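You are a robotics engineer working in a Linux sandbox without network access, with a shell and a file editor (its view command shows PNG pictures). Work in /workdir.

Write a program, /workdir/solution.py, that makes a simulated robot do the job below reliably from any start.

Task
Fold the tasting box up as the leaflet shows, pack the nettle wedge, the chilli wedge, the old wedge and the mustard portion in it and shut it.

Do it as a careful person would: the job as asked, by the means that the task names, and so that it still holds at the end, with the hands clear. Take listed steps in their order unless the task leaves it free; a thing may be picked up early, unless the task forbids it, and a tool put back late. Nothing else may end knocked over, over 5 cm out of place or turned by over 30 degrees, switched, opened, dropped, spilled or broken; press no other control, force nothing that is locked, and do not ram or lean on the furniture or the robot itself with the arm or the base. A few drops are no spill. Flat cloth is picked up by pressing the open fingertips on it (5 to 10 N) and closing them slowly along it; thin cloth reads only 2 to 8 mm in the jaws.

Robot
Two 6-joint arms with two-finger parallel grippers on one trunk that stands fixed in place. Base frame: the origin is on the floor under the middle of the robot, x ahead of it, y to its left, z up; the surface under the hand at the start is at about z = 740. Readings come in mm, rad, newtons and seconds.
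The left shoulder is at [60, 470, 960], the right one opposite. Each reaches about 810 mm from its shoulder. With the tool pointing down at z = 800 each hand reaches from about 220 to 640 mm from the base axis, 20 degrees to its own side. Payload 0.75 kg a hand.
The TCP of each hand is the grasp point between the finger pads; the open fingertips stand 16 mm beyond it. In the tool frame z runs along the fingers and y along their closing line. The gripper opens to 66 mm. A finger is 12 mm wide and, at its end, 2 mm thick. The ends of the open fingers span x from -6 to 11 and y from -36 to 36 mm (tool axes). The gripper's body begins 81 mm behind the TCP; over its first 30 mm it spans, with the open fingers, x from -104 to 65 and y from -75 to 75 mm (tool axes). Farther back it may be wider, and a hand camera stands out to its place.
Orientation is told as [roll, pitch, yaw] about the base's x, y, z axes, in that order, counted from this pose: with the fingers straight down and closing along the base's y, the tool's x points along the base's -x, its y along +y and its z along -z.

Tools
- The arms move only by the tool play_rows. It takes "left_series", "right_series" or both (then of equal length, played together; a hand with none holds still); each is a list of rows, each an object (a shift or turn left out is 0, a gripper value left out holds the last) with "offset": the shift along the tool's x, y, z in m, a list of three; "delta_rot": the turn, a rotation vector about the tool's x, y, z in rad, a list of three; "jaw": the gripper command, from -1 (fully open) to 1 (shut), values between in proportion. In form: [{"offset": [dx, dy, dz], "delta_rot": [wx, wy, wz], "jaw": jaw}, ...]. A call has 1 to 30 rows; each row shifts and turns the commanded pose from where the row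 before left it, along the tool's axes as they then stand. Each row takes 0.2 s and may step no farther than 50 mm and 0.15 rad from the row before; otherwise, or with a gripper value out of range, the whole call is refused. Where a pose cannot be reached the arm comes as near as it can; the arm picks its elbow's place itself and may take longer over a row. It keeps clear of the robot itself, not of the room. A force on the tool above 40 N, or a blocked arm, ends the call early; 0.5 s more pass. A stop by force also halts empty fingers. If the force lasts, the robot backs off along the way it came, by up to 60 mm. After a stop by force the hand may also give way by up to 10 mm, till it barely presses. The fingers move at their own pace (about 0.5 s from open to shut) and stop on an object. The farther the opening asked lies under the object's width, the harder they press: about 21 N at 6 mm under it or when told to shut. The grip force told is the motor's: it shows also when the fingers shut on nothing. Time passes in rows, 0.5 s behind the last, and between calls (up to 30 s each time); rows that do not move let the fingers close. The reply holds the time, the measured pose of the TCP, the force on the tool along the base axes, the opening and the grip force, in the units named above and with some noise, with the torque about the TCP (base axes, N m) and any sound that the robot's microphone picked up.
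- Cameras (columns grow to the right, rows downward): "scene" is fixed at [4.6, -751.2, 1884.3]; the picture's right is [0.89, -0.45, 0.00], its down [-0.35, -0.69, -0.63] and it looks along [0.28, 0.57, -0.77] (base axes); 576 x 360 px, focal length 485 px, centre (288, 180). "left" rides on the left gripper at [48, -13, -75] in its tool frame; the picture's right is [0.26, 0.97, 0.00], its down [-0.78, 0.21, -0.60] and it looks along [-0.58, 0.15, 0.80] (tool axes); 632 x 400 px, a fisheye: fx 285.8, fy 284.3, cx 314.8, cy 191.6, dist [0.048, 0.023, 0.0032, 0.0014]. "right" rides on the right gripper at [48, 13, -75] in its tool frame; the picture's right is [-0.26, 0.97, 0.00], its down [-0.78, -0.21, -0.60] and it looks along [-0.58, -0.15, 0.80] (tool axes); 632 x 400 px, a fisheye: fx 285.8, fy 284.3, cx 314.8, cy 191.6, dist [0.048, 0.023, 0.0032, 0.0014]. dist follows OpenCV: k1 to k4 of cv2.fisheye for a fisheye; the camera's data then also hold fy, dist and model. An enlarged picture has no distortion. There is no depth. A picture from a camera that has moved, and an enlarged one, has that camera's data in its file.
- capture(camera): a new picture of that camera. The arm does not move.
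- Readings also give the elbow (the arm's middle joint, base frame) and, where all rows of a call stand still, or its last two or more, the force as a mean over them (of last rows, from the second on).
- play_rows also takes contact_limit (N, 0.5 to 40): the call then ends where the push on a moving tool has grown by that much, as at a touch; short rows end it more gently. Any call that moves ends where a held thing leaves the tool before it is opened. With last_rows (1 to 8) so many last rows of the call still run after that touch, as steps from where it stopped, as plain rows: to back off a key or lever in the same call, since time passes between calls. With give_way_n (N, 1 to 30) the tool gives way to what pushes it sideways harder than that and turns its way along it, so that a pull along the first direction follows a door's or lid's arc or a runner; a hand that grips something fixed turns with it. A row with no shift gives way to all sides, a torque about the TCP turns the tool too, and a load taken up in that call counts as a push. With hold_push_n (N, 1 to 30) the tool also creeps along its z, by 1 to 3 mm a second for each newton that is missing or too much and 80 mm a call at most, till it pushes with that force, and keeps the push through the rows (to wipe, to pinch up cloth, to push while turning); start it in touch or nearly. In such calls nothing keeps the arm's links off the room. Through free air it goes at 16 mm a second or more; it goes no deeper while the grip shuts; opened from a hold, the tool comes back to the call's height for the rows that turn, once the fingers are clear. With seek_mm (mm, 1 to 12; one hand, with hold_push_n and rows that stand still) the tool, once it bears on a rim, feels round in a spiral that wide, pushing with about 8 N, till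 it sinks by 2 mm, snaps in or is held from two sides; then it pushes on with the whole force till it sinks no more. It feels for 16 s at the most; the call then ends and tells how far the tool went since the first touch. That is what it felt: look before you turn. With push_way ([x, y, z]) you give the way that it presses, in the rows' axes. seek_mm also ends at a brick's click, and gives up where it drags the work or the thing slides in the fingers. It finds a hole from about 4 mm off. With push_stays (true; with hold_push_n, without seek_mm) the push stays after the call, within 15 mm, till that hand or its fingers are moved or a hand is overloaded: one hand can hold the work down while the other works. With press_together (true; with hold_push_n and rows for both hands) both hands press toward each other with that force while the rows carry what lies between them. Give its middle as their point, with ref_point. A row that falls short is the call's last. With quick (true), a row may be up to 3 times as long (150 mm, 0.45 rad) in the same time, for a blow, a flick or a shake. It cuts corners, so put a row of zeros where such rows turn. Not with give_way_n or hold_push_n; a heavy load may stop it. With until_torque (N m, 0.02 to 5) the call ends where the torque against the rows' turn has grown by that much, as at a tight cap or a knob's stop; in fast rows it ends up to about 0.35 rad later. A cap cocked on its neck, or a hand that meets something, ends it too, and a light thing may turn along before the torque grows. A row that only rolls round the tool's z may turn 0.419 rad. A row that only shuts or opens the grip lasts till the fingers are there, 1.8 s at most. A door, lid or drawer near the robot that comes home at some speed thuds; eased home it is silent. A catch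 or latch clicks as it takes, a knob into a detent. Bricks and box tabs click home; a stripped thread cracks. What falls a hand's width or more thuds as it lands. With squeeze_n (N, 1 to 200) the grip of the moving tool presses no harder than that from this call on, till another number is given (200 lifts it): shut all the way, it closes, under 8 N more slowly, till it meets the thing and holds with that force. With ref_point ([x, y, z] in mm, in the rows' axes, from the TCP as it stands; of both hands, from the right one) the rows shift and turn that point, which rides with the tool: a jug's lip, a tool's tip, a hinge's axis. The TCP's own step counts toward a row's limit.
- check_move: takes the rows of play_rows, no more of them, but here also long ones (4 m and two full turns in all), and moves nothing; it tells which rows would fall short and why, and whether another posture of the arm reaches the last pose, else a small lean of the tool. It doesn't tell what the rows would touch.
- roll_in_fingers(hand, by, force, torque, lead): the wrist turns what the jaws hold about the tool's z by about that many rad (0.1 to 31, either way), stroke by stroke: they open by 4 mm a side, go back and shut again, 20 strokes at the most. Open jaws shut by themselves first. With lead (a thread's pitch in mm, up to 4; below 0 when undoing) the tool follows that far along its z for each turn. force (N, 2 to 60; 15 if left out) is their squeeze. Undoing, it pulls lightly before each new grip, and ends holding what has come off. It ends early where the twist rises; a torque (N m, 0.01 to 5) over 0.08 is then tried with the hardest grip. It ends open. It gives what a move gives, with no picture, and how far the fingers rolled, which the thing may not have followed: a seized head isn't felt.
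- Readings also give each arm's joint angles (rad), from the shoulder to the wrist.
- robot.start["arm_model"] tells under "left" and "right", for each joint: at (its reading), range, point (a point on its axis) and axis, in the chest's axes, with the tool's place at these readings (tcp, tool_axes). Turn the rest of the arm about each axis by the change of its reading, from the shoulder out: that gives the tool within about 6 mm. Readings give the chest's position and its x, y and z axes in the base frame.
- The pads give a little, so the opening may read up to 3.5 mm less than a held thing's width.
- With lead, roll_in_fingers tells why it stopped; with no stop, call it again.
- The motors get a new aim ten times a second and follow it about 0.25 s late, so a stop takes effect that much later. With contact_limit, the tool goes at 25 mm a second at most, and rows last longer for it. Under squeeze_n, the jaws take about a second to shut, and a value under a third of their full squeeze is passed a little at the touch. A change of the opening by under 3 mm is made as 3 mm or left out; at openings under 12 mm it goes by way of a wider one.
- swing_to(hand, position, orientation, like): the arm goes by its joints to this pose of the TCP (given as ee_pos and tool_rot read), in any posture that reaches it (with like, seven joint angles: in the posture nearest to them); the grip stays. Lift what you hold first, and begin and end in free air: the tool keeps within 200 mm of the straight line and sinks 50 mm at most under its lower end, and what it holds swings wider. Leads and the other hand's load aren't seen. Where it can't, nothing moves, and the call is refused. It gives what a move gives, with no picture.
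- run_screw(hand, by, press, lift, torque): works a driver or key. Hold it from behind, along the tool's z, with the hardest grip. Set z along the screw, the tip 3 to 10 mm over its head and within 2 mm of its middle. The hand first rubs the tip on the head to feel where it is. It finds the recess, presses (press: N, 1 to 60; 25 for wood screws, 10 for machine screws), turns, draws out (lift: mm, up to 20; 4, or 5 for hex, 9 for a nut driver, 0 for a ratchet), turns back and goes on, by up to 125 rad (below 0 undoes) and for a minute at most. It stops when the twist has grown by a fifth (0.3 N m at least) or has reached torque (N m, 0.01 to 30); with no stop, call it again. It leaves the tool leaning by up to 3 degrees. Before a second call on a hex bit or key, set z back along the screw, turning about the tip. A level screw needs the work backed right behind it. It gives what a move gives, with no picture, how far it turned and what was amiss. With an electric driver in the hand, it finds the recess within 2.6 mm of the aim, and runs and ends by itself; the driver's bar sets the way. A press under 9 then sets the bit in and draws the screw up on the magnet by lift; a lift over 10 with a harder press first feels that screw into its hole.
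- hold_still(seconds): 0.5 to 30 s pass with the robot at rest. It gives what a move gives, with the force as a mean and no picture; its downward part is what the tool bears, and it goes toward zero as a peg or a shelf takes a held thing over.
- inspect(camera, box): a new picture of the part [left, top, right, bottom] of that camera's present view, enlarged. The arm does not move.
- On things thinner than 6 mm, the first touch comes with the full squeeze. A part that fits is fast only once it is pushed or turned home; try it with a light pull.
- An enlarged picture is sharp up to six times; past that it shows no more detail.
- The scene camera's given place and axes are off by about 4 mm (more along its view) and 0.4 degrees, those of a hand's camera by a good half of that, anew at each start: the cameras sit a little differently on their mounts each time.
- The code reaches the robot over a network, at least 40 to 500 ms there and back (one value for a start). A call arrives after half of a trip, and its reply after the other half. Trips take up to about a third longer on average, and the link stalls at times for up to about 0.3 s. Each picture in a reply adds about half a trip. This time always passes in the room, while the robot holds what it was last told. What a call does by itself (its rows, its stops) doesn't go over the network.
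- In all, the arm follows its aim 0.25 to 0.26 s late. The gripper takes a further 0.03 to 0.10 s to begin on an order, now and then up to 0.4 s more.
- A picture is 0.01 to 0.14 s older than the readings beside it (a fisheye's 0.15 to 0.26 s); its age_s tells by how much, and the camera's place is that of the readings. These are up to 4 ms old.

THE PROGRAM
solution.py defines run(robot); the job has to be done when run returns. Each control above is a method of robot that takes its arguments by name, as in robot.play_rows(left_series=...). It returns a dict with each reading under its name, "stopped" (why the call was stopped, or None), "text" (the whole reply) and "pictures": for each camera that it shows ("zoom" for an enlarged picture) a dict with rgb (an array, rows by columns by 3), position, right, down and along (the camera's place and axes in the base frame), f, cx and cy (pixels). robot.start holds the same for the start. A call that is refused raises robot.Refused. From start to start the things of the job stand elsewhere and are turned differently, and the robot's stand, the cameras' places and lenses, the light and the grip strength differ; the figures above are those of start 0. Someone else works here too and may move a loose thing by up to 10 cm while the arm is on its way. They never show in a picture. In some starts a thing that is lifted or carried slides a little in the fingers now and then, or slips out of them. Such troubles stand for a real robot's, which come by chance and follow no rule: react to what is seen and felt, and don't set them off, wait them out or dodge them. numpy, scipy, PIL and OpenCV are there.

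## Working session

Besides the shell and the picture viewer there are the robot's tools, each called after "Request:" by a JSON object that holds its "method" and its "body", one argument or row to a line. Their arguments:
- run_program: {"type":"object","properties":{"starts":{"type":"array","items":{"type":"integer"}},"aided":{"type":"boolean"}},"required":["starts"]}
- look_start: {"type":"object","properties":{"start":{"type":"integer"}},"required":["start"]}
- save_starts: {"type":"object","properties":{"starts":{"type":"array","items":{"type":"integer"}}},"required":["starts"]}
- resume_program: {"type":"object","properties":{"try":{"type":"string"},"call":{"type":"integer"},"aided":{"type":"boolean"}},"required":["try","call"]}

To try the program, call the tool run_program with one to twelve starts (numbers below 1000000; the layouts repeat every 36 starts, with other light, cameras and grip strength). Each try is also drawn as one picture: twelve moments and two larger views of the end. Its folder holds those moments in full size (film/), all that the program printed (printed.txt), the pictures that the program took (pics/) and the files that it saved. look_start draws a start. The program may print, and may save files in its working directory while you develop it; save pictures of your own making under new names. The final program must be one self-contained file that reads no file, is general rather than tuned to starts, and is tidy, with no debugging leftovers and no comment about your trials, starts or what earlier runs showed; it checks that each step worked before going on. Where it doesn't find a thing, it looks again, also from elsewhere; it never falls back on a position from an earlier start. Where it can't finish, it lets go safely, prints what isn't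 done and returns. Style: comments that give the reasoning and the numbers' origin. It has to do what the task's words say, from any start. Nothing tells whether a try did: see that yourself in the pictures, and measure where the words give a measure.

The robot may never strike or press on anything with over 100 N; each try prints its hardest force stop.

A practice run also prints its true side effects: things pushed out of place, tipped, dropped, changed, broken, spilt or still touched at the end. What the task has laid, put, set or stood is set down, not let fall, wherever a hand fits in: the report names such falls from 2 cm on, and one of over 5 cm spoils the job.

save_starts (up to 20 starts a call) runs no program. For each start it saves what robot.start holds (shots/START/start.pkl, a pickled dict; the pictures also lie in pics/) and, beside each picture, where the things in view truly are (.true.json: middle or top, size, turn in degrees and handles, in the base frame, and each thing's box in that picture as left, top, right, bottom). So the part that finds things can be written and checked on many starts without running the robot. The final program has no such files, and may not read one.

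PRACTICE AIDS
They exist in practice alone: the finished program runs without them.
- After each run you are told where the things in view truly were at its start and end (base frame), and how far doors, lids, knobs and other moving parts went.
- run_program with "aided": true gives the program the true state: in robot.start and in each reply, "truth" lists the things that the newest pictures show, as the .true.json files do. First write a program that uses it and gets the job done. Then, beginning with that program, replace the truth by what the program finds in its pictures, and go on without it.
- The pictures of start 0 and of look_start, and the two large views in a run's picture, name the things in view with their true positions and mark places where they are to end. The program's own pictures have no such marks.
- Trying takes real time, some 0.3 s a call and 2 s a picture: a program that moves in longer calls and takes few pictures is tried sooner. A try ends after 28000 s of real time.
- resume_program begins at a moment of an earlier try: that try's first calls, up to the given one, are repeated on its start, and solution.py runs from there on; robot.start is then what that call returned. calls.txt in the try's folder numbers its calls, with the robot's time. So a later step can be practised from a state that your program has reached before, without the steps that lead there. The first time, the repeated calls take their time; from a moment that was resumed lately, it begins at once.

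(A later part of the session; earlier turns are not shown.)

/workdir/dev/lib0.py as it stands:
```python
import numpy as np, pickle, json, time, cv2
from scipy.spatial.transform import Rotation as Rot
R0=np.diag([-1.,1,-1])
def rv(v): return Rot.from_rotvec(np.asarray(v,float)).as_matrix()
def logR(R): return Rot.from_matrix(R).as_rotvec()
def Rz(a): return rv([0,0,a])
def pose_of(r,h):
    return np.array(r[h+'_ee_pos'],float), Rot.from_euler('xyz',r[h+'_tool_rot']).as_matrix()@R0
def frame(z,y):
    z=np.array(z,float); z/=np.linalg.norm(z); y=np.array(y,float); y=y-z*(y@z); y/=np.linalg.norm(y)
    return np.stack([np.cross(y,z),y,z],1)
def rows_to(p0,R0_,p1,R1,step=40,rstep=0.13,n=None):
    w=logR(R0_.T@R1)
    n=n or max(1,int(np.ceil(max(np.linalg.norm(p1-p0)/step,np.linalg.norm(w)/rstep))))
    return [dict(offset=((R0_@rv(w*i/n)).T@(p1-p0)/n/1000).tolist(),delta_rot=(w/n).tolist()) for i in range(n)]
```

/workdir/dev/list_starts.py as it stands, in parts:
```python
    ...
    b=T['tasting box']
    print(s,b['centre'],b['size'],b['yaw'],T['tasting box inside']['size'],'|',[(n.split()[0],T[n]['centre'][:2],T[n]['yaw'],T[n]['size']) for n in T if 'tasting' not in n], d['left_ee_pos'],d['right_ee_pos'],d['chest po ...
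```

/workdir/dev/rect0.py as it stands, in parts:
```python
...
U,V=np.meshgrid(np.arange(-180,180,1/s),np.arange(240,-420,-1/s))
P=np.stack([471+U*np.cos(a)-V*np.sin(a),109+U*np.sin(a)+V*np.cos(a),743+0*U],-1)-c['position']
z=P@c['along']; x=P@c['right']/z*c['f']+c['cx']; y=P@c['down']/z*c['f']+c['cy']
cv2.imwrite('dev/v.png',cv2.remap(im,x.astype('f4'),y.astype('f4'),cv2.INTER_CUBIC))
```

```bash
cd /workdir; cat $(ls -d runs/* | tail -1)/printed.txt | head -58
```

```text
[0, 0, -10] 0.8 cmd [ 416.9  262.1 1010. ] err [ 0.7 -0.3  1.8] rot [-0.2 -0.3 -0.1] F [3.2, -2.9, 1.4] None
[0, 0, -10] 1.8 cmd [ 416.9  262.1 1000. ] err [ 0.8 -0.5  4.2] rot [-0.4 -0.6  0. ] F [-0.8, 0.2, 1.3] None
[0, 0, -10] 2.7 cmd [416.9 262.1 990. ] err [ 1.  -0.6  5.4] rot [-0.3 -0.5  0. ] F [0.9, -0.8, 2.0] None
[0, 0, -10] 3.6 cmd [416.9 262.1 980. ] err [ 1.  -0.7  5.5] rot [-0.2 -0.3 -0.1] F [0.2, -0.3, 2.7] None
[0, 0, -10] 4.6 cmd [416.9 262.1 970. ] err [ 1.1 -0.8  5. ] rot [-0.2 -0.3 -0.1] F [0.5, -0.8, 1.4] None
[0, 0, 0] 5.4 cmd [416.9 262.1 970. ] err [ 1.  -0.4  4.4] rot [-0.2 -0.3 -0.1] F [1.3, -0.6, 1.3] None
[0, 0, 0] 6.3 cmd [416.9 262.1 970. ] err [ 0.9 -0.4  4.3] rot [-0.2 -0.3 -0.1] F [0.8, -0.7, 2.6] None
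[0, 0, 10] 7.2 cmd [416.9 262.1 980. ] err [-1.7  0.7 -3.2] rot [ 0.3  0.5 -0.1] F [-2.6, 1.5, -2.5] None
[0, 0, 10] 8.1 cmd [416.9 262.1 990. ] err [-1.3  0.8 -5.4] rot [ 0.5  0.8 -0.1] F [-2.1, 0.5, -2.0] None
[0, 0, 10] 8.9 cmd [ 416.9  262.1 1000. ] err [-1.2  0.6 -8. ] rot [ 0.7  1.1 -0. ] F [0.3, -0.7, -2.2] None
[0, 0, 10] 9.8 cmd [ 416.9  262.1 1010. ] err [-1.1  0.7 -8.2] rot [ 0.7  1.1 -0. ] F [0.7, -0.1, -2.9] None
[0, 0, 10] 10.7 cmd [ 416.9  262.1 1020. ] err [-0.9  0.4 -8.5] rot [ 0.7  1.1 -0. ] F [0.7, 0.0, -3.4] None
[10, 0, 0] 11.6 cmd [ 426.9  262.1 1020. ] err [-3.2 -0.7  0.7] rot [0.1 0.1 0.1] F [-5.1, 2.6, -2.4] None
[10, 0, 0] 12.5 cmd [ 436.9  262.1 1020. ] err [-3.4 -1.5  0.9] rot [ 0.1  0.1 -0.1] F [-5.7, 2.3, -1.7] None
[10, 0, 0] 13.4 cmd [ 446.9  262.1 1020. ] err [-3.1 -1.3  0.6] rot [0.1 0.2 0.1] F [-5.9, 2.0, -2.2] None
[10, 0, 0] 14.3 cmd [ 456.9  262.1 1020. ] err [-3.  -1.3  0.9] rot [-0.1  0.1  0.1] F [-6.5, 2.0, -2.3] None
[-10, 0, 0] 15.2 cmd [ 446.9  262.1 1020. ] err [ 2.8  0.2 -4.8] rot [ 0.3  0.7 -0. ] F [7.2, -3.4, 1.1] None
[-10, 0, 0] 16.1 cmd [ 436.9  262.1 1020. ] err [ 2.5  0.4 -4.4] rot [ 0.3  0.7 -0.1] F [6.0, -3.2, 1.9] None
[-10, 0, 0] 17.0 cmd [ 426.9  262.1 1020. ] err [ 2.4  0.  -4.2] rot [ 0.3  0.6 -0.1] F [6.9, -3.5, 1.3] None
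[-10, 0, 0] 17.9 cmd [ 416.9  262.1 1020. ] err [ 2.  -0.1 -4.1] rot [ 0.4  0.6 -0.2] F [7.4, -2.9, 1.1] None
[0, 10, 0] 18.8 cmd [ 416.9  272.1 1020. ] err [ 0.4 -3.2 -3.5] rot [0.3 0.5 0.1] F [5.8, -4.3, 0.7] None
[0, 10, 0] 19.6 cmd [ 416.9  282.1 1020. ] err [ 0.5 -2.6 -3.5] rot [0.3 0.5 0.1] F [6.2, -3.4, 1.1] None
[0, 10, 0] 20.5 cmd [ 416.9  292.1 1020. ] err [ 0.7 -3.2 -2.9] rot [0.2 0.5 0.2] F [5.7, -4.2, 1.5] None
[0, 10, 0] 21.4 cmd [ 416.9  302.1 1020. ] err [ 0.9 -3.3 -3.1] rot [0.2 0.5 0.1] F [6.6, -3.5, 1.8] None
[0, -10, 0] 22.3 cmd [ 416.9  292.1 1020. ] err [-1.5  1.9 -2.1] rot [ 0.2  0.5 -0.2] F [-3.6, 1.5, -2.6] None
[0, -10, 0] 23.2 cmd [ 416.9  282.1 1020. ] err [-1.8  2.1  0.6] rot [ 0.   0.1 -0.2] F [-4.8, 3.0, -2.6] None
[0, -10, 0] 24.1 cmd [ 416.9  272.1 1020. ] err [-2.1  2.6  0.4] rot [ 0.   0.1 -0.2] F [-5.0, 2.6, -1.9] None
[0, -10, 0] 24.9 cmd [ 416.9  262.1 1020. ] err [-1.7  2.2  0.7] rot [ 0.1  0.1 -0.2] F [-5.5, 3.8, -3.7] None
[0, 0, -2] 25.9 cmd [ 416.9  262.1 1018. ] err [-1.2  1.9  2.8] rot [ 0.   0.1 -0.2] F [-2.2, 1.7, 0.0] None
[0, 0, -2] 26.8 cmd [ 416.9  262.1 1016. ] err [0.2 1.1 4.4] rot [-0.1 -0.3 -0.2] F [-1.1, 0.4, 0.8] None
[0, 0, -2] 27.6 cmd [ 416.9  262.1 1014. ] err [0.7 0.7 5.1] rot [-0.2 -0.5 -0.2] F [0.4, 0.2, 2.2] None
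[0, 0, -2] 28.5 cmd [ 416.9  262.1 1012. ] err [0.4 0.7 5.3] rot [-0.2 -0.5 -0.2] F [0.8, 0.0, 2.3] None
[0, 0, -2] 29.4 cmd [ 416.9  262.1 1010. ] err [1.  0.5 5.6] rot [-0.2 -0.5 -0.2] F [0.3, 0.6, 2.1] None
[0, 0, -2] 30.3 cmd [ 416.9  262.1 1008. ] err [0.6 0.7 4.7] rot [-0.2 -0.4 -0.2] F [1.3, 0.0, 1.5] None
[0, 0, -2] 31.2 cmd [ 416.9  262.1 1006. ] err [0.8 0.3 5.5] rot [-0.2 -0.5 -0.2] F [1.3, -0.1, 1.8] None
[0, 0, -2] 32.1 cmd [ 416.9  262.1 1004. ] err [0.4 0.7 5.2] rot [-0.2 -0.5 -0.2] F [0.4, -1.1, 1.6] None
[0, 0, 2] 33.0 cmd [ 416.9  262.1 1006. ] err [0.2 0.8 3. ] rot [-0.2 -0.4 -0.2] F [-2.4, 1.8, -0.2] None
[0, 0, 2] 33.8 cmd [ 416.9  262.1 1008. ] err [-0.8  1.2  0.9] rot [-0.1 -0.1 -0.2] F [-3.6, 2.8, -1.9] None
[0, 0, 2] 34.7 cmd [ 416.9  262.1 1010. ] err [-2.   2.  -1.1] rot [ 0.2  0.2 -0.2] F [-3.7, 2.9, -2.6] None
[0, 0, 2] 35.6 cmd [ 416.9  262.1 1012. ] err [-1.2  1.5 -0.2] rot [ 0.1  0.1 -0.2] F [-4.7, 2.9, -1.6] None
[0, 0, 2] 36.5 cmd [ 416.9  262.1 1014. ] err [-1.6  1.7 -1.4] rot [ 0.2  0.2 -0.2] F [-3.3, 3.0, -1.9] None
[0, 0, 2] 37.4 cmd [ 416.9  262.1 1016. ] err [-1.3  1.5 -1.5] rot [ 0.2  0.2 -0.2] F [-3.9, 2.0, -2.3] None
[0, 0, 2] 38.2 cmd [ 416.9  262.1 1018. ] err [-1.1  1.3 -1. ] rot [ 0.2  0.2 -0.2] F [-4.8, 3.5, -2.4] None
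[0, 0, 2] 39.1 cmd [ 416.9  262.1 1020. ] err [-1.3  1.4 -1. ] rot [ 0.2  0.2 -0.2] F [-3.9, 3.0, -3.9] None
[0, 0, -150] 40.6 cmd [416.9 262.1 870. ] err [ 2.5 -0.7  4.8] rot [-0.2 -0.5 -0.2] F [1.4, -0.3, 1.0] None
[0, 0, 0] 41.5 cmd [416.9 262.1 870. ] err [ 2.2 -0.6  3.9] rot [-0.2 -0.5 -0.2] F [0.7, -0.7, 1.1] None
[100, 0, 0] 42.8 cmd [516.9 262.1 870. ] err [-2.9 -0.8  0.2] rot [-0.1  0.2  0.2] F [-6.5, 2.9, 0.5] None
[0, 0, 0] 43.7 cmd [516.9 262.1 870. ] err [-2.  -1.1  0.2] rot [-0.1  0.2  0.1] F [-8.1, 2.7, -0.1] None
[-200, 0, 0] 45.4 cmd [316.9 262.1 870. ] err [ 2.2  0.6 -1.2] rot [ 0.4  0.1 -0.4] F [5.4, -3.2, -0.9] None
[0, 0, 0] 46.2 cmd [316.9 262.1 870. ] err [ 1.4  1.1 -1.1] rot [ 0.4  0.1 -0.1] F [4.7, -2.3, -2.1] None
[0, -150, 0] 47.7 cmd [316.9 112.1 870. ] err [-0.2  4.3  0. ] rot [ 0.5 -0.3 -0.4] F [-2.8, 4.7, -0.7] None
[0, 0, 0] 48.7 cmd [316.9 112.1 870. ] err [0.  3.8 0.3] rot [ 0.5 -0.3 -0.4] F [-3.3, 4.8, 0.9] None
still 52.4 cmd [316.9 112.1 870. ] err [0.2 3.3 0.5] rot [ 0.5 -0.3 -0.4] F [-2.4, 3.8, -0.1] None
time_s: 52.4
left_ee_pos: [317.1, 115.4, 870.5]
left_tool_rot: [0.018, 0.011, -0.009]
left_wrist_force: [-2.4, 3.8, -0.1]
left_mean force: [-2.8, 4.6, 0.03]
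```

```bash
cd /workdir
cat > dev/kin0.py <<'E'
import pickle,numpy as np
exec(open('dev/lib0.py').read())
np.set_printoptions(precision=4,suppress=True,linewidth=200)
for s in [0,7,20]:
  d=pickle.load(open(f'shots/{s}/start.pkl','rb'))
  for h in ['left','right']:
    m=d['arm_model'][h]; idx=[0,1,3,4,5,6]
    P=np.array(m['point'])[idx]; A=np.array(m['axis'])[idx]; q=np.array(m['at'])[idx]
    tcp=np.array(m['tcp']); R=np.array(m['tool_axes']).T
    for i in range(5,-1,-1):
        Q=rv(-A[i]/np.linalg.norm(A[i])*q[i])
        tcp=P[i]+Q@(tcp-P[i]); R=Q@R
        for j in range(i+1,6): P[j]=P[i]+Q@(P[j]-P[i]); A[j]=Q@A[j]
    print(s,h,np.round(P,1).tolist(),np.round(A,3).tolist(),tcp,np.round(R.T,3).tolist())
E
python3 dev/kin0.py
```

```text
0 left [[60.0, 470.0, -48.0], [60.0, 470.0, 0.0], [119.5, 470.0, 300.0], [119.5, 470.0, 500.0], [119.5, 470.0, 600.0], [119.5, 470.0, 704.7]] [[0.0, 0.0, -1.0], [-0.0, 1.0, 0.0], [-0.0, 1.0, 0.0], [0.0, 0.0, -1.0], [-0.0, 1.0, 0.0], [0.0, 0.0, -1.0]] [119.4101 469.998  799.7624] [[1.0, -0.001, 0.001], [0.001, 1.0, 0.0], [-0.001, -0.0, 1.0]]
0 right [[60.0, -470.0, -48.1], [60.0, -470.0, -0.0], [119.5, -470.0, 300.0], [119.5, -470.0, 500.0], [119.5, -470.0, 600.0], [119.5, -470.0, 704.8]] [[0.0, 0.0, 1.0], [0.0, 1.0, 0.0], [0.0, 1.0, -0.0], [-0.0, -0.0, 1.0], [-0.0, 1.0, -0.0], [-0.0, -0.0, 1.0]] [ 119.4219 -470.0024  799.7841] [[1.0, 0.001, 0.001], [-0.001, 1.0, 0.0], [-0.001, -0.0, 1.0]]
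7 left [[60.0, 470.0, -48.0], [60.0, 470.0, 0.0], [119.5, 470.0, 300.0], [119.5, 470.0, 500.0], [119.5, 470.0, 600.0], [119.5, 470.0, 704.7]] [[0.0, 0.0, -1.0], [-0.0, 1.0, 0.0], [-0.0, 1.0, 0.0], [0.0, -0.0, -1.0], [0.0, 1.0, -0.0], [0.0, -0.0, -1.0]] [119.458  470.0311 799.7654] [[1.0, -0.001, 0.001], [0.001, 1.0, -0.0], [-0.001, -0.0, 1.0]]
7 right [[60.0, -470.0, -48.1], [60.0, -470.0, -0.0], [119.5, -470.0, 300.0], [119.5, -470.0, 500.0], [119.5, -470.0, 600.0], [119.5, -470.0, 704.7]] [[0.0, 0.0, 1.0], [0.0, 1.0, 0.0], [0.0, 1.0, -0.0], [0.0, -0.0, 1.0], [0.0, 1.0, 0.0], [-0.0, 0.0, 1.0]] [ 119.3637 -470.0347  799.7232] [[1.0, 0.001, 0.001], [-0.001, 1.0, 0.0], [-0.001, 0.0, 1.0]]
20 left [[60.0, 470.0, -48.0], [60.0, 470.0, 0.0], [119.6, 470.0, 300.0], [119.6, 470.0, 499.9], [119.6, 470.0, 600.0], [119.7, 469.9, 704.7]] [[0.0, 0.0, -1.0], [0.0, 1.0, 0.0], [0.0, 1.0, 0.0], [-0.0, 0.0, -1.0], [-0.0, 1.0, -0.0], [-0.0, 0.0, -1.0]] [119.5124 469.9743 799.7252] [[1.0, -0.001, 0.001], [0.001, 1.0, 0.0], [-0.001, -0.0, 1.0]]
20 right [[60.0, -470.0, -48.1], [60.0, -470.0, 0.0], [119.6, -470.0, 300.1], [119.6, -470.0, 500.0], [119.7, -470.0, 600.0], [119.7, -470.0, 704.8]] [[0.0, 0.0, 1.0], [-0.0, 1.0, 0.0], [-0.0, 1.0, -0.0], [0.0, -0.0, 1.0], [-0.0, 1.0, 0.0], [0.0, -0.0, 1.0]] [ 119.6046 -470.0629  799.7963] [[1.0, 0.001, 0.001], [-0.001, 1.0, 0.0], [-0.001, -0.0, 1.0]]
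```

```bash
cd /workdir; cat > dev/top.py <<'E'
import json,numpy as np,cv2,pickle,sys
out=[]
for s in [0,1,2,5,6,7,11,12,15,19,22,23]:
    d=pickle.load(open(f'shots/{s}/start.pkl','rb')); c=d['pictures']['scene']; k=0.36
    Y,X=np.meshgrid(np.arange(800,-800,-1/k),np.arange(1100,100,-1/k))
    P=np.stack([X,Y,741+0*X],-1)-c['position']
    z=P@c['along']; x=P@c['right']/z*c['f']+c['cx']; y=P@c['down']/z*c['f']+c['cy']
    im=cv2.remap(c['rgb'][...,::-1].copy(),x.astype('f4'),y.astype('f4'),cv2.INTER_LINEAR)
    for xx in range(200,1100,100): cv2.line(im,(0,int((1100-xx)*k)),(im.shape[1],int((1100-xx)*k)),(0,255,255) if xx==500 else (200,200,200),1)
    for yy in range(-600,800,200): cv2.line(im,(int((800-yy)*k),0),(int((800-yy)*k),im.shape[0]),(0,255,255) if yy==0 else (200,200,200),1)
    cv2.putText(im,str(s),(5,25),0,0.9,(0,0,255),2); out.append(im)
cv2.imwrite('dev/v.png',np.vstack([np.hstack(out[i*3:i*3+3]) for i in range(4)]))
E
python3 dev/top.py
```

```text
(no output)
```

View /workdir/dev/v.png

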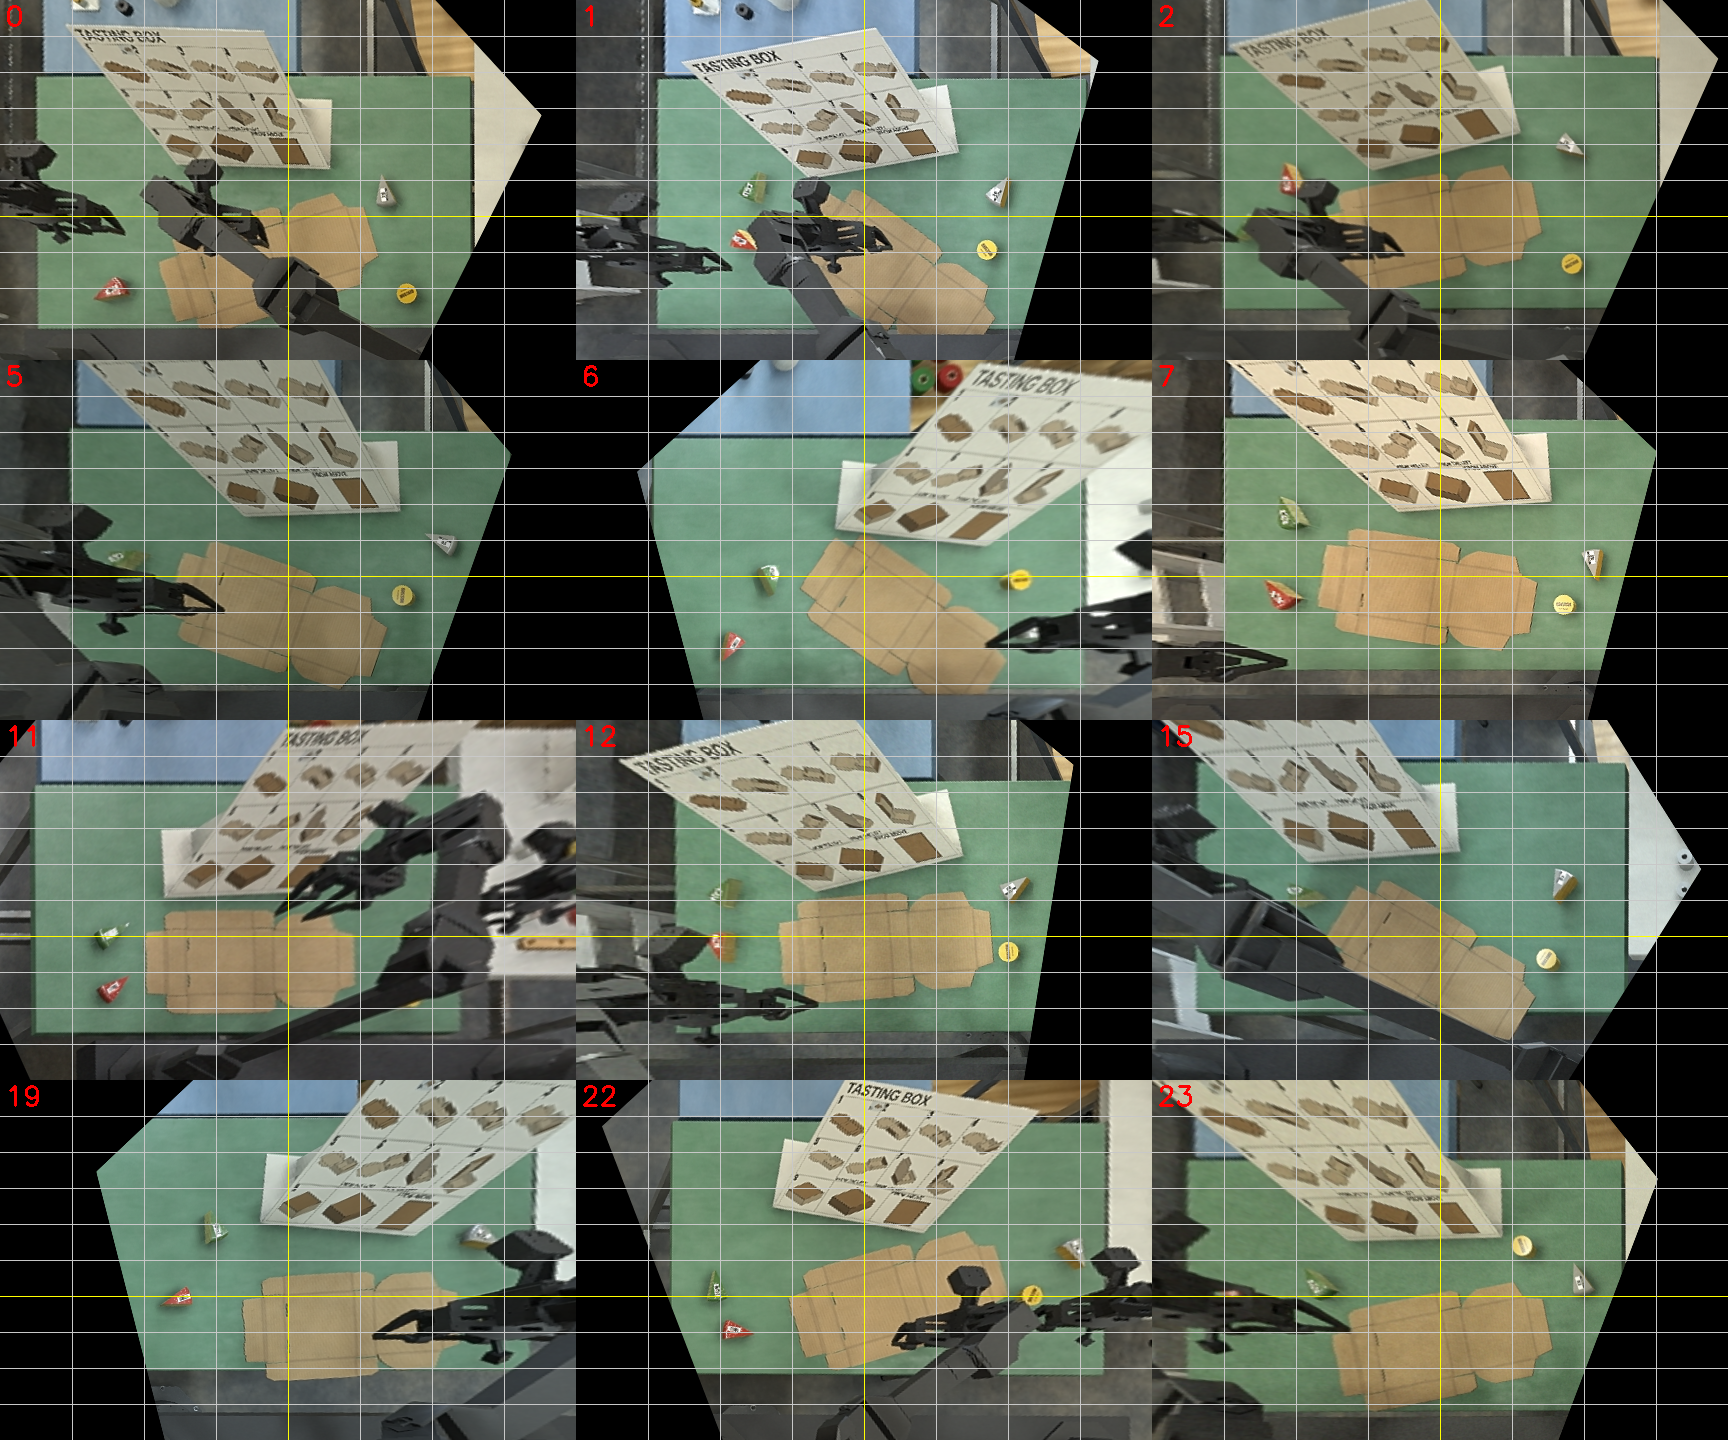

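```bash
cd /workdir
cat >> dev/lib0.py <<'E'
SIGN={'left':np.array([-1,1,1,-1,1,-1.]),'right':np.ones(6)}
SH={'left':np.array([60,470,960.]),'right':np.array([60,-470,960.])}
QMIN=np.array([-3.054,-1.815,0.035,-3.054,-1.833,-3.054]); QMAX=np.array([3.054,1.222,3.107,3.054,2.199,3.054])
def Ry(a): c,s=np.cos(a),np.sin(a); return np.array([[c,0,s],[0,1,0],[-s,0,c]])
def Rz(a): c,s=np.cos(a),np.sin(a); return np.array([[c,-s,0],[s,c,0],[0,0,1]])
def q_of(r,h): return np.array(r[h+'_joint angles'])[[0,1,3,4,5,6]]*SIGN[h]
def chain(h,q):
    A=Rz(q[0]); B=A@Ry(q[1]); C=B@Ry(q[2]); D=C@Rz(q[3]); E=D@Ry(q[4]); F=E@Rz(q[5])
    s=SH[h]; e=s+B@[59.5,0,300]; w=e+C[:,2]*300; p=w+F[:,2]*199.8
    return p,F,np.array([s,s,e,w,w,w]),np.array([A[:,2],B[:,1],C[:,1],D[:,2],E[:,1],F[:,2]])
def fk(h,q): return chain(h,q)[:2]
def ik(h,p,R,near=None):
    w=p-199.8*R[:,2]-SH[h]; L1=np.hypot(59.5,300); a0=np.arctan2(59.5,300); r=np.hypot(w[0],w[1])
    c=(w@w-L1**2-300**2)/(600*L1)
    if abs(c)>1: return None
    e=np.arccos(c); q1=np.arctan2(w[1],w[0]); q2=np.arctan2(r,w[2])-np.arctan2(300*np.sin(e),L1+300*c)-a0; q3=e+a0
    M=(Rz(q1)@Ry(q2+q3)).T@R; out=[]
    for s in (1,-1):
        out.append(np.array([q1,q2,q3,np.arctan2(s*M[1,2],s*M[0,2]),s*np.arccos(np.clip(M[2,2],-1,1)),np.arctan2(s*M[2,1],-s*M[2,0])]))
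    if near is None: return out[0]
    return min(out,key=lambda q:np.abs(q-near).sum())
def ok(q,m=0.05): return q is not None and (q>QMIN+m).all() and (q<QMAX-m).all()
E
cat dev/lib0.py > solution.py; cat >> solution.py <<'E'
def run(robot):
    np.set_printoptions(precision=1,suppress=True,linewidth=200)
    rng=np.random.default_rng(1)
    r=robot.start; C={h:pose_of(r,h) for h in SH}; log=[]
    box=[t for t in r['truth'] if t['name']=='tasting box'][0]; bc=np.array(box['centre'])
    def go(h,p,R):
        rows=rows_to(*C[h],p,R)
        for i in range(0,len(rows),30): r=robot.play_rows(**{h+'_series':rows[i:i+30]})
        C[h]=(p,R)
        if r['stopped']: print('STOP',r['stopped'])
        return r
    park={'left':np.array([330,430,1000.]),'right':np.array([330,-430,1000.])}
    for h in SH: go(h,park[h],R0)
    for h in SH:
        n=0; q=ik(h,*C[h])
        while n<22:
            p=bc+[rng.uniform(-110,60),rng.uniform(-120,120) if h=='left' else rng.uniform(-260,20),rng.uniform(50,190)]
            R=rv([rng.uniform(-0.8,0.3)*(1 if h=='left' else -1),rng.uniform(-0.4,0.4),0])@Rz(rng.uniform(-1.4,1.4))@R0
            q1=ik(h,p,R)
            if not ok(q1,0.15) or q1[2]<0.55 or q1[4]<0.35 or abs(q1[3])>1.3 or p[0]>480 or p[0]<290: continue
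            if abs(logR(C[h][1].T@R)).max()>1.6: continue
            go(h,p,R); r=robot.hold_still(seconds=0.5); r=robot.capture(camera=h); n+=1
            log.append(dict(h=h,cmd=(p,R),r={k:v for k,v in r.items() if k!='truth'}))
        go(h,park[h],R0)
    pickle.dump(dict(log=log,start=robot.start),open('cal.pkl','wb'))
E
```

```text
(no output)
```

Request:
{"method": "run_program", "body": {
  "starts": [7,10],
  "aided": true
}}

```text
start 7: the program ran to its end; ended at 165 s after 136 calls; force stops 0; side effects: none; picture: runs/005_start7/film.png
truly, at the start (base frame, mm): tasting box middle [471.0, 109.0, 741.0], turned 171.0 degrees; nettle wedge middle [667.0, 384.0, 752.0], turned -165.0 degrees; tasting box inside top [470.0, 108.0, 743.0], turned 171.0 degrees; chilli wedge middle [451.0, 410.0, 752.0], turned -143.0 degrees; old wedge middle [529.0, -438.0, 752.0], turned 9.0 degrees; mustard portion middle [418.0, -361.0, 752.0], turned 89.0 degrees; tasting box right front ear middle [372.0, 248.0, 741.0], turned to -0.0 degrees (shut 90.0, open 0.0); tasting box wall top middle [494.0, 261.0, 741.0], turned to -0.0 degrees (shut 90.0, open 0.0); tasting box front wall middle [489.0, 231.0, 741.0], turned to -0.0 degrees (shut 90.0, open 0.0); tasting box inner wall middle [498.0, 290.0, 741.0], turned to -0.0 degrees (shut 90.0, open 0.0); tasting box right side middle [354.0, 127.0, 741.0], turned to 0.0 degrees (shut 90.0, open 0.0); tasting box right lid wing middle [327.0, -117.0, 741.0], turned to 0.0 degrees (shut 90.0, open 0.0); tasting box left front ear middle [606.0, 213.0, 741.0], turned to -0.0 degrees (shut 90.0, open 0.0); tasting box right back ear middle [336.0, 6.0, 741.0], turned to 0.0 degrees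 (shut 90.0, open 0.0); tasting box left side middle [588.0, 92.0, 741.0], turned to 0.0 degrees (shut 90.0, open 0.0); tasting box lid middle [435.0, -129.0, 741.0], turned to 0.0 degrees (shut 90.0, open 0.0)
truly, at the end (base frame, mm): tasting box middle [471.0, 109.0, 741.0], turned 171.0 degrees; nettle wedge middle [667.0, 384.0, 752.0], turned -165.0 degrees; tasting box inside top [470.0, 108.0, 743.0], turned 171.0 degrees; chilli wedge middle [451.0, 410.0, 752.0], turned -143.0 degrees; old wedge middle [529.0, -438.0, 752.0], turned 9.0 degrees; mustard portion middle [418.0, -361.0, 752.0], turned 89.0 degrees; tasting box right front ear middle [372.0, 248.0, 741.0], turned to -0.0 degrees (shut 90.0, open 0.0); tasting box lid flap middle [418.0, -241.0, 741.0], turned to 0.0 degrees (shut 90.0, open 0.0); tasting box inner wall middle [498.0, 290.0, 741.0], turned to -0.0 degrees (shut 90.0, open 0.0); tasting box wall top middle [494.0, 261.0, 741.0], turned to -0.0 degrees (shut 90.0, open 0.0); tasting box front wall middle [489.0, 231.0, 741.0], turned to -0.0 degrees (shut 90.0, open 0.0); tasting box right lid wing middle [327.0, -117.0, 741.0], turned to 0.0 degrees (shut 90.0, open 0.0); tasting box right side middle [354.0, 127.0, 741.0], turned to 0.0 degrees (shut 90.0, open 0.0); tasting box lid middle [435.0, -129.0, 741.0], turned to 0.0 degrees (shut 90.0, open 0.0); tasting box left lid wing middle [541.0, -149.0, 741.0], turned to 0.0 degrees (shut 90.0, open 0.0); tasting box left front ear middle [606.0, 213.0, 741.0], turned to -0.0 degrees (shut 90.0, open 0.0)
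truly, parts that move: tasting box right front ear turns from 90 (shut) to 0 (open) degrees: -0 at the start, -0 to -0 on the way, -0 at the end; tasting box wall top turns from 90 (shut) to 0 (open) degrees: -0 at the start, -0 to -0 on the way, -0 at the end; tasting box front wall turns from 90 (shut) to 0 (open) degrees: -0 at the start, -0 to -0 on the way, -0 at the end; tasting box inner wall turns from 90 (shut) to 0 (open) degrees: -0 at the start, -0 to -0 on the way, -0 at the end; tasting box right side turns from 90 (shut) to 0 (open) degrees: 0 at the start, 0 to 0 on the way, 0 at the end; tasting box right lid wing turns from 90 (shut) to 0 (open) degrees: 0 at the start, 0 to 0 on the way, 0 at the end; tasting box left front ear turns from 90 (shut) to 0 (open) degrees: -0 at the start, -0 to -0 on the way, -0 at the end; tasting box right back ear turns from 90 (shut) to 0 (open) degrees: 0 at the start, 0 to 0 on the way, 0 at the end

start 10: the program ran to its end; ended at 166 s after 136 calls; force stops 0; side effects: none; picture: runs/005_start10/film.png
truly, at the start (base frame, mm): tasting box middle [435.0, 76.0, 741.0], turned -171.0 degrees; nettle wedge middle [483.0, 387.0, 752.0], turned -156.0 degrees; tasting box inside top [435.0, 75.0, 743.0], turned -171.0 degrees; chilli wedge middle [387.0, 391.0, 752.0], turned 85.0 degrees; old wedge middle [611.0, -428.0, 752.0], turned -108.0 degrees; mustard portion middle [367.0, -367.0, 752.0], turned 53.0 degrees; tasting box right front ear middle [299.0, 179.0, 741.0], turned to -0.0 degrees (shut 90.0, open 0.0); tasting box right side middle [318.0, 58.0, 741.0], turned to 0.0 degrees (shut 90.0, open 0.0); tasting box front wall middle [415.0, 198.0, 741.0], turned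 to -0.0 degrees (shut 90.0, open 0.0); tasting box wall top middle [411.0, 228.0, 741.0], turned to -0.0 degrees (shut 90.0, open 0.0); tasting box inner wall middle [406.0, 257.0, 741.0], turned to -0.0 degrees (shut 90.0, open 0.0); tasting box right back ear middle [337.0, -63.0, 741.0], turned to 0.0 degrees (shut 90.0, open 0.0); tasting box left front ear middle [532.0, 216.0, 741.0], turned to -0.0 degrees (shut 90.0, open 0.0); tasting box right lid wing middle [366.0, -182.0, 741.0], turned to 0.0 degrees (shut 90.0, open 0.0); tasting box left side middle [551.0, 95.0, 741.0], turned to 0.0 degrees (shut 90.0, open 0.0); tasting box back wall middle [454.0, -46.0, 741.0], turned to -0.0 degrees (shut 90.0, open 0.0)
truly, at the end (base frame, mm): tasting box middle [435.0, 76.0, 741.0], turned -171.0 degrees; nettle wedge middle [483.0, 387.0, 752.0], turned -156.0 degrees; tasting box inside top [435.0, 75.0, 743.0], turned -171.0 degrees; chilli wedge middle [387.0, 391.0, 752.0], turned 85.0 degrees; old wedge middle [611.0, -428.0, 752.0], turned -108.0 degrees; mustard portion middle [367.0, -367.0, 752.0], turned 53.0 degrees; tasting box inner wall middle [406.0, 257.0, 741.0], turned to -0.0 degrees (shut 90.0, open 0.0); tasting box lid flap middle [490.0, -274.0, 741.0], turned to 0.0 degrees (shut 90.0, open 0.0); tasting box wall top middle [411.0, 228.0, 741.0], turned to -0.0 degrees (shut 90.0, open 0.0); tasting box right lid wing middle [366.0, -182.0, 741.0], turned to 0.0 degrees (shut 90.0, open 0.0); tasting box front wall middle [415.0, 198.0, 741.0], turned to -0.0 degrees (shut 90.0, open 0.0); tasting box right front ear middle [299.0, 179.0, 741.0], turned to -0.0 degrees (shut 90.0, open 0.0); tasting box left front ear middle [532.0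, 216.0, 741.0], turned to -0.0 degrees (shut 90.0, open 0.0); tasting box lid middle [472.0, -162.0, 741.0], turned to 0.0 degrees (shut 90.0, open 0.0); tasting box right back ear middle [337.0, -63.0, 741.0], turned to 0.0 degrees (shut 90.0, open 0.0)
truly, parts that move: tasting box right front ear turns from 90 (shut) to 0 (open) degrees: -0 at the start, -0 to -0 on the way, -0 at the end; tasting box right side turns from 90 (shut) to 0 (open) degrees: 0 at the start, 0 to 0 on the way, 0 at the end; tasting box front wall turns from 90 (shut) to 0 (open) degrees: -0 at the start, -0 to -0 on the way, -0 at the end; tasting box wall top turns from 90 (shut) to 0 (open) degrees: -0 at the start, -0 to -0 on the way, -0 at the end; tasting box inner wall turns from 90 (shut) to 0 (open) degrees: -0 at the start, -0 to -0 on the way, -0 at the end; tasting box right back ear turns from 90 (shut) to 0 (open) degrees: 0 at the start, 0 to 0 on the way, 0 at the end; tasting box left front ear turns from 90 (shut) to 0 (open) degrees: -0 at the start, -0 to -0 on the way, -0 at the end; tasting box right lid wing turns from 90 (shut) to 0 (open) degrees: 0 at the start, 0 to 0 on the way, 0 at the end
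```

```bash
cd /workdir; ls runs runs/*start10; python3 -c "
import pickle,cv2,numpy as np,glob
d=pickle.load(open(glob.glob('runs/*start10/cal.pkl')[0],'rb'))
ims=[l['r']['pictures'][l['h']]['rgb'][...,::-1] for l in d['log']][::5]
cv2.imwrite('dev/v.png',np.vstack([np.hstack(ims[i*3:i*3+3]) for i in range(3)]))
"
```

```text
runs:
003_start7
004_start7
005_start10
005_start7

runs/005_start10:
cal.pkl
calls.txt
film
film.png
pics
printed.txt
solution.py
```

View /workdir/dev/v.png

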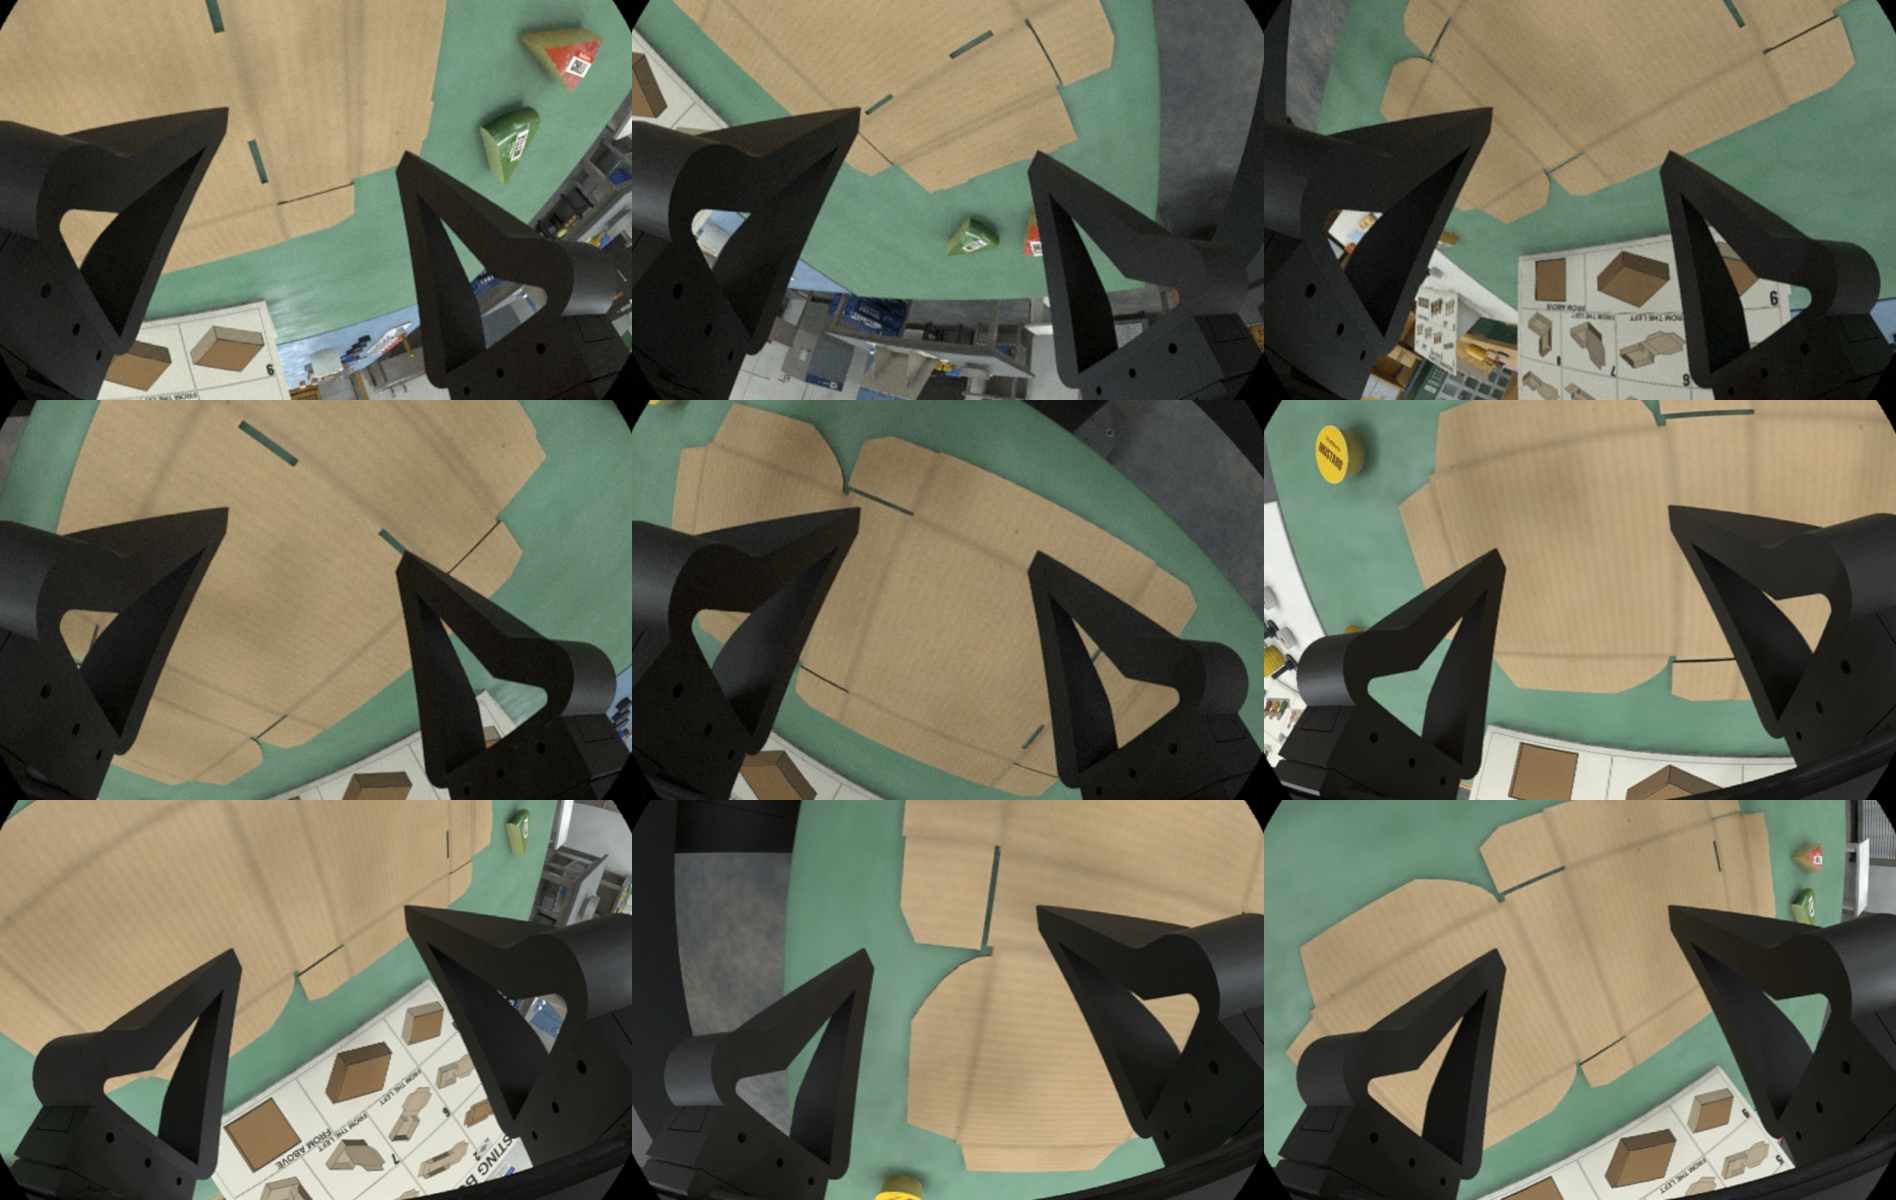

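```bash
cd /workdir; cat > dev/vis0.py <<'E'
exec(open('/workdir/dev/lib0.py').read())
from scipy.optimize import least_squares
from scipy.ndimage import map_coordinates
HALF=[(0,208.8),(34,208.8),(35,211.8),(66,211.8),(67,208.8),(86,208.8),(88.5,156.4),(88.5,149.6),(91.5,149.6),(91.5,96.5),(94,96.5),(94,153),(133,153),(143.5,133),(143.5,93.2),(145,93.2),
 (145,-93.2),(143.5,-93.2),(143.5,-133),(133,-153),(94,-153),(94,-96.5),(91.5,-96.5),(91.5,-149.5),(87,-149.5),(87,-153),(100,-158),(112,-170),(122,-184),(131.5,-203),(131.5,-306),(87,-324),(87,-332.7),(82,-332.7),(70,-377.7),(0,-377.7)]
def outline(H=HALF):
    H=np.array(H,float); return np.vstack([H[1:-1],(H*[-1,1])[::-1][1:-1]])
def cam_of(c): return np.array(c['position'],float), np.stack([c['right'],c['down'],c['along']],1)
def project(c,p,R,X):
    Y=(X-p)@R
    if 'dist' in c:
        r=np.hypot(Y[...,0],Y[...,1])+1e-9; t=np.arctan2(r,Y[...,2]); k=c['dist']; t2=t*t
        s=t*(1+t2*(k[0]+t2*(k[1]+t2*(k[2]+t2*k[3]))))/r
        return np.stack([c['f']*Y[...,0]*s+c['cx'],c['fy']*Y[...,1]*s+c['cy']],-1)
    return np.stack([c['f']*Y[...,0]/Y[...,2]+c['cx'],c['f']*Y[...,1]/Y[...,2]+c['cy']],-1)
def samples(H=HALF,step=4):
    O=outline(H); P=[];N=[];I=[]
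    for i in range(len(O)):
        a,b=O[i],O[(i+1)%len(O)]; L=np.linalg.norm(b-a)
        if L<9: continue
        m=(a+b)/2
        if 90<abs(m[0])<95 and 96<abs(m[1])<153 and abs(a[0]-b[0])<1: continue
        t=(b-a)/L
        for s in np.arange(3,L-2.9,step): P.append(a+t*s); N.append([-t[1],t[0]]); I.append(i)
    return np.array(P),np.array(N),np.array(I)
def feat(rgb):
    f=cv2.GaussianBlur(rgb.astype('f4'),(0,0),0.7); s=f.sum(2)
    return (f[...,0]-f[...,1]), s, (f[...,0]-f[...,1])/(s+30)
def measure(c,F,p,R,X,N3,rad):
    a=project(c,p,R,X); T=np.cross([0,0,1.],N3); t=project(c,p,R,X+T)-a; n0=project(c,p,R,X+N3)-a
    n=np.stack([-t[:,1],t[:,0]],1); n/=np.linalg.norm(n,axis=1)[:,None]; n*=np.sign((n*n0).sum(1))[:,None]
    ks=np.arange(-rad-3,rad+3.01,0.5); q=a[:,None]+n[:,None]*ks[None,:,None]
    v=map_coordinates(F[0],[q[...,1]-0.5,q[...,0]-0.5],order=1,cval=np.nan); ch=map_coordinates(F[2],[q[...,1]-0.5,q[...,0]-0.5],order=1,cval=np.nan)
    good=(ch[:,:-12]>0.03)&(ch[:,12:]<-0.05)
    g=np.nan_to_num(ch[:,5:-7]-ch[:,7:-5])*good
    j=g.argmax(1); k=np.arange(len(j)); okk=(g[k,j]>0.012)&(j>0)&(j<g.shape[1]-1)
    g2=np.nan_to_num(ch[:,5:-7]-ch[:,7:-5]); j=np.clip(j,1,g.shape[1]-2); l,m,r=g2[k,j-1],g2[k,j],g2[k,j+1]
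    off=ks[j+6]+0.5*np.clip(0.5*(l-r)/(l-2*m+r-1e-9),-1,1)
    return a+n*off[:,None],n,okk
def fit_cam(c,bp,psi,H=HALF,p=None,R=None,rads=(45,30,16,8,4,3)):
    if p is None: p,R=cam_of(c)
    F=feat(c['rgb']); P,N,I=samples(H); B=Rz(psi)
    N3=np.c_[N,0*I]@B.T
    for rad in rads:
        X=np.c_[P,0*I]@B.T+[bp[0],bp[1],0]; X[:,2]=np.where(((p-X)*N3).sum(1)>0,740,742.8)
        m,n,k=measure(c,F,p,R,X,N3,rad)
        piv=p+R[:,2]*90
        def mv(x): Q=rv(x[3:]/100); return piv+Q@(p-piv)+x[:3],Q@R
        f=lambda x:np.r_[((project(c,*mv(x),X[k])-m[k])*n[k]).sum(1),x*(0.3 if rad>10 else 0.01)]
        s=least_squares(f,np.zeros(6),loss='cauchy',f_scale=max(0.5,rad/6)); p,R=mv(s.x)
    res=s.fun[:-6]; J=s.jac[:-6]
    sc=((project(c,p,R,X+N3)-project(c,p,R,X))*n).sum(1)
    return dict(p=p,R=R,res=res,n=k.sum(),I=I[k],mm=-res/sc[k],P=P[k],sd=np.sqrt(np.diag(np.linalg.inv(J.T@J+1e-6*np.eye(6))))*0.4,X=X[k],m=m[k],nn=n[k])
def box_truth(tr):
    T={t['name']:t for t in tr}; b=T['tasting box']; A=[];Bq=[]
    ref={'':(0,0),' lid':(0,-241.2),' lid flap':(0,-354.6),' inner wall':(0,182.6),' front wall':(0,123.3),' back wall':(0,-123.2),' wall top':(0,153.1),' right side':(-118.25,0),' left side':(118.25,0),' right lid wing':(-107.9,-244.8),' left lid wing':(107.9,-244.8),' right front ear':(-118,122.55),' left front ear':(118,122.55),' right back ear':(-118,-122.55)}
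    for k,v in ref.items():
        if 'tasting box'+k in T: A.append(complex(*v)); Bq.append(complex(*T['tasting box'+k]['centre'][:2]))
    A=np.array(A);Bq=np.array(Bq); a=np.angle(((Bq-Bq.mean())*np.conj(A-A.mean())).sum()); o=Bq.mean()-A.mean()*np.exp(1j*a)
    return np.array([o.real,o.imag]),a
E
cat > dev/cal1.py <<'E'
exec(open('/workdir/dev/vis0.py').read())
np.set_printoptions(precision=1,suppress=True,linewidth=200)
ALL=[];acc=None
for run in ['005_start7','005_start10']:
    d=pickle.load(open(f'runs/{run}/cal.pkl','rb')); bp,psi=box_truth(d['start']['truth'])
    for i,l in enumerate(d['log']):
        h=l['h']; c=l['r']['pictures'][h]; f=fit_cam(c,bp,psi)
        p0,R0c=cam_of(c); tp,tR=pose_of(l['r'],h); Q=f['R']@R0c.T
        tcp=f['p']+Q@(tp-p0)
        f.update(run=run,h=h,i=i,bp=bp,psi=psi,c=c,r=l['r'],cmd=l['cmd']); ALL.append(f)
        if i%3==0: print(run,h,f['n'],'rms %.2f'%np.median(abs(f['res'])),'dtcp',tcp-tp,'drot tool',np.degrees(tR.T@logR(Q)),'sd',f['sd'][:3])
pickle.dump(ALL,open('dev/cal1.pkl','wb'))
G=[f for f in ALL if f['n']>60 and np.median(abs(f['res']))<0.8]
I=np.concatenate([f['I'] for f in G]); mm=np.concatenate([f['mm'] for f in G]); O=outline()
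print(len(G),[(tuple(O[i].tolist()),round(float(np.median(mm[I==i])),1)) for i in np.unique(I)])
E
python3 dev/cal1.py
```

```text
Traceback (most recent call last):
  File "/workdir/dev/cal1.py", line 8, in <module>
    p0,R0c=cam_of(c); tp,tR=pose_of(l['r'],h); Q=f['R']@R0c.T
                            ~~~~~~~^^^^^^^^^^
  File "<string>", line 8, in pose_of
KeyError: 'left_ee_pos'
```

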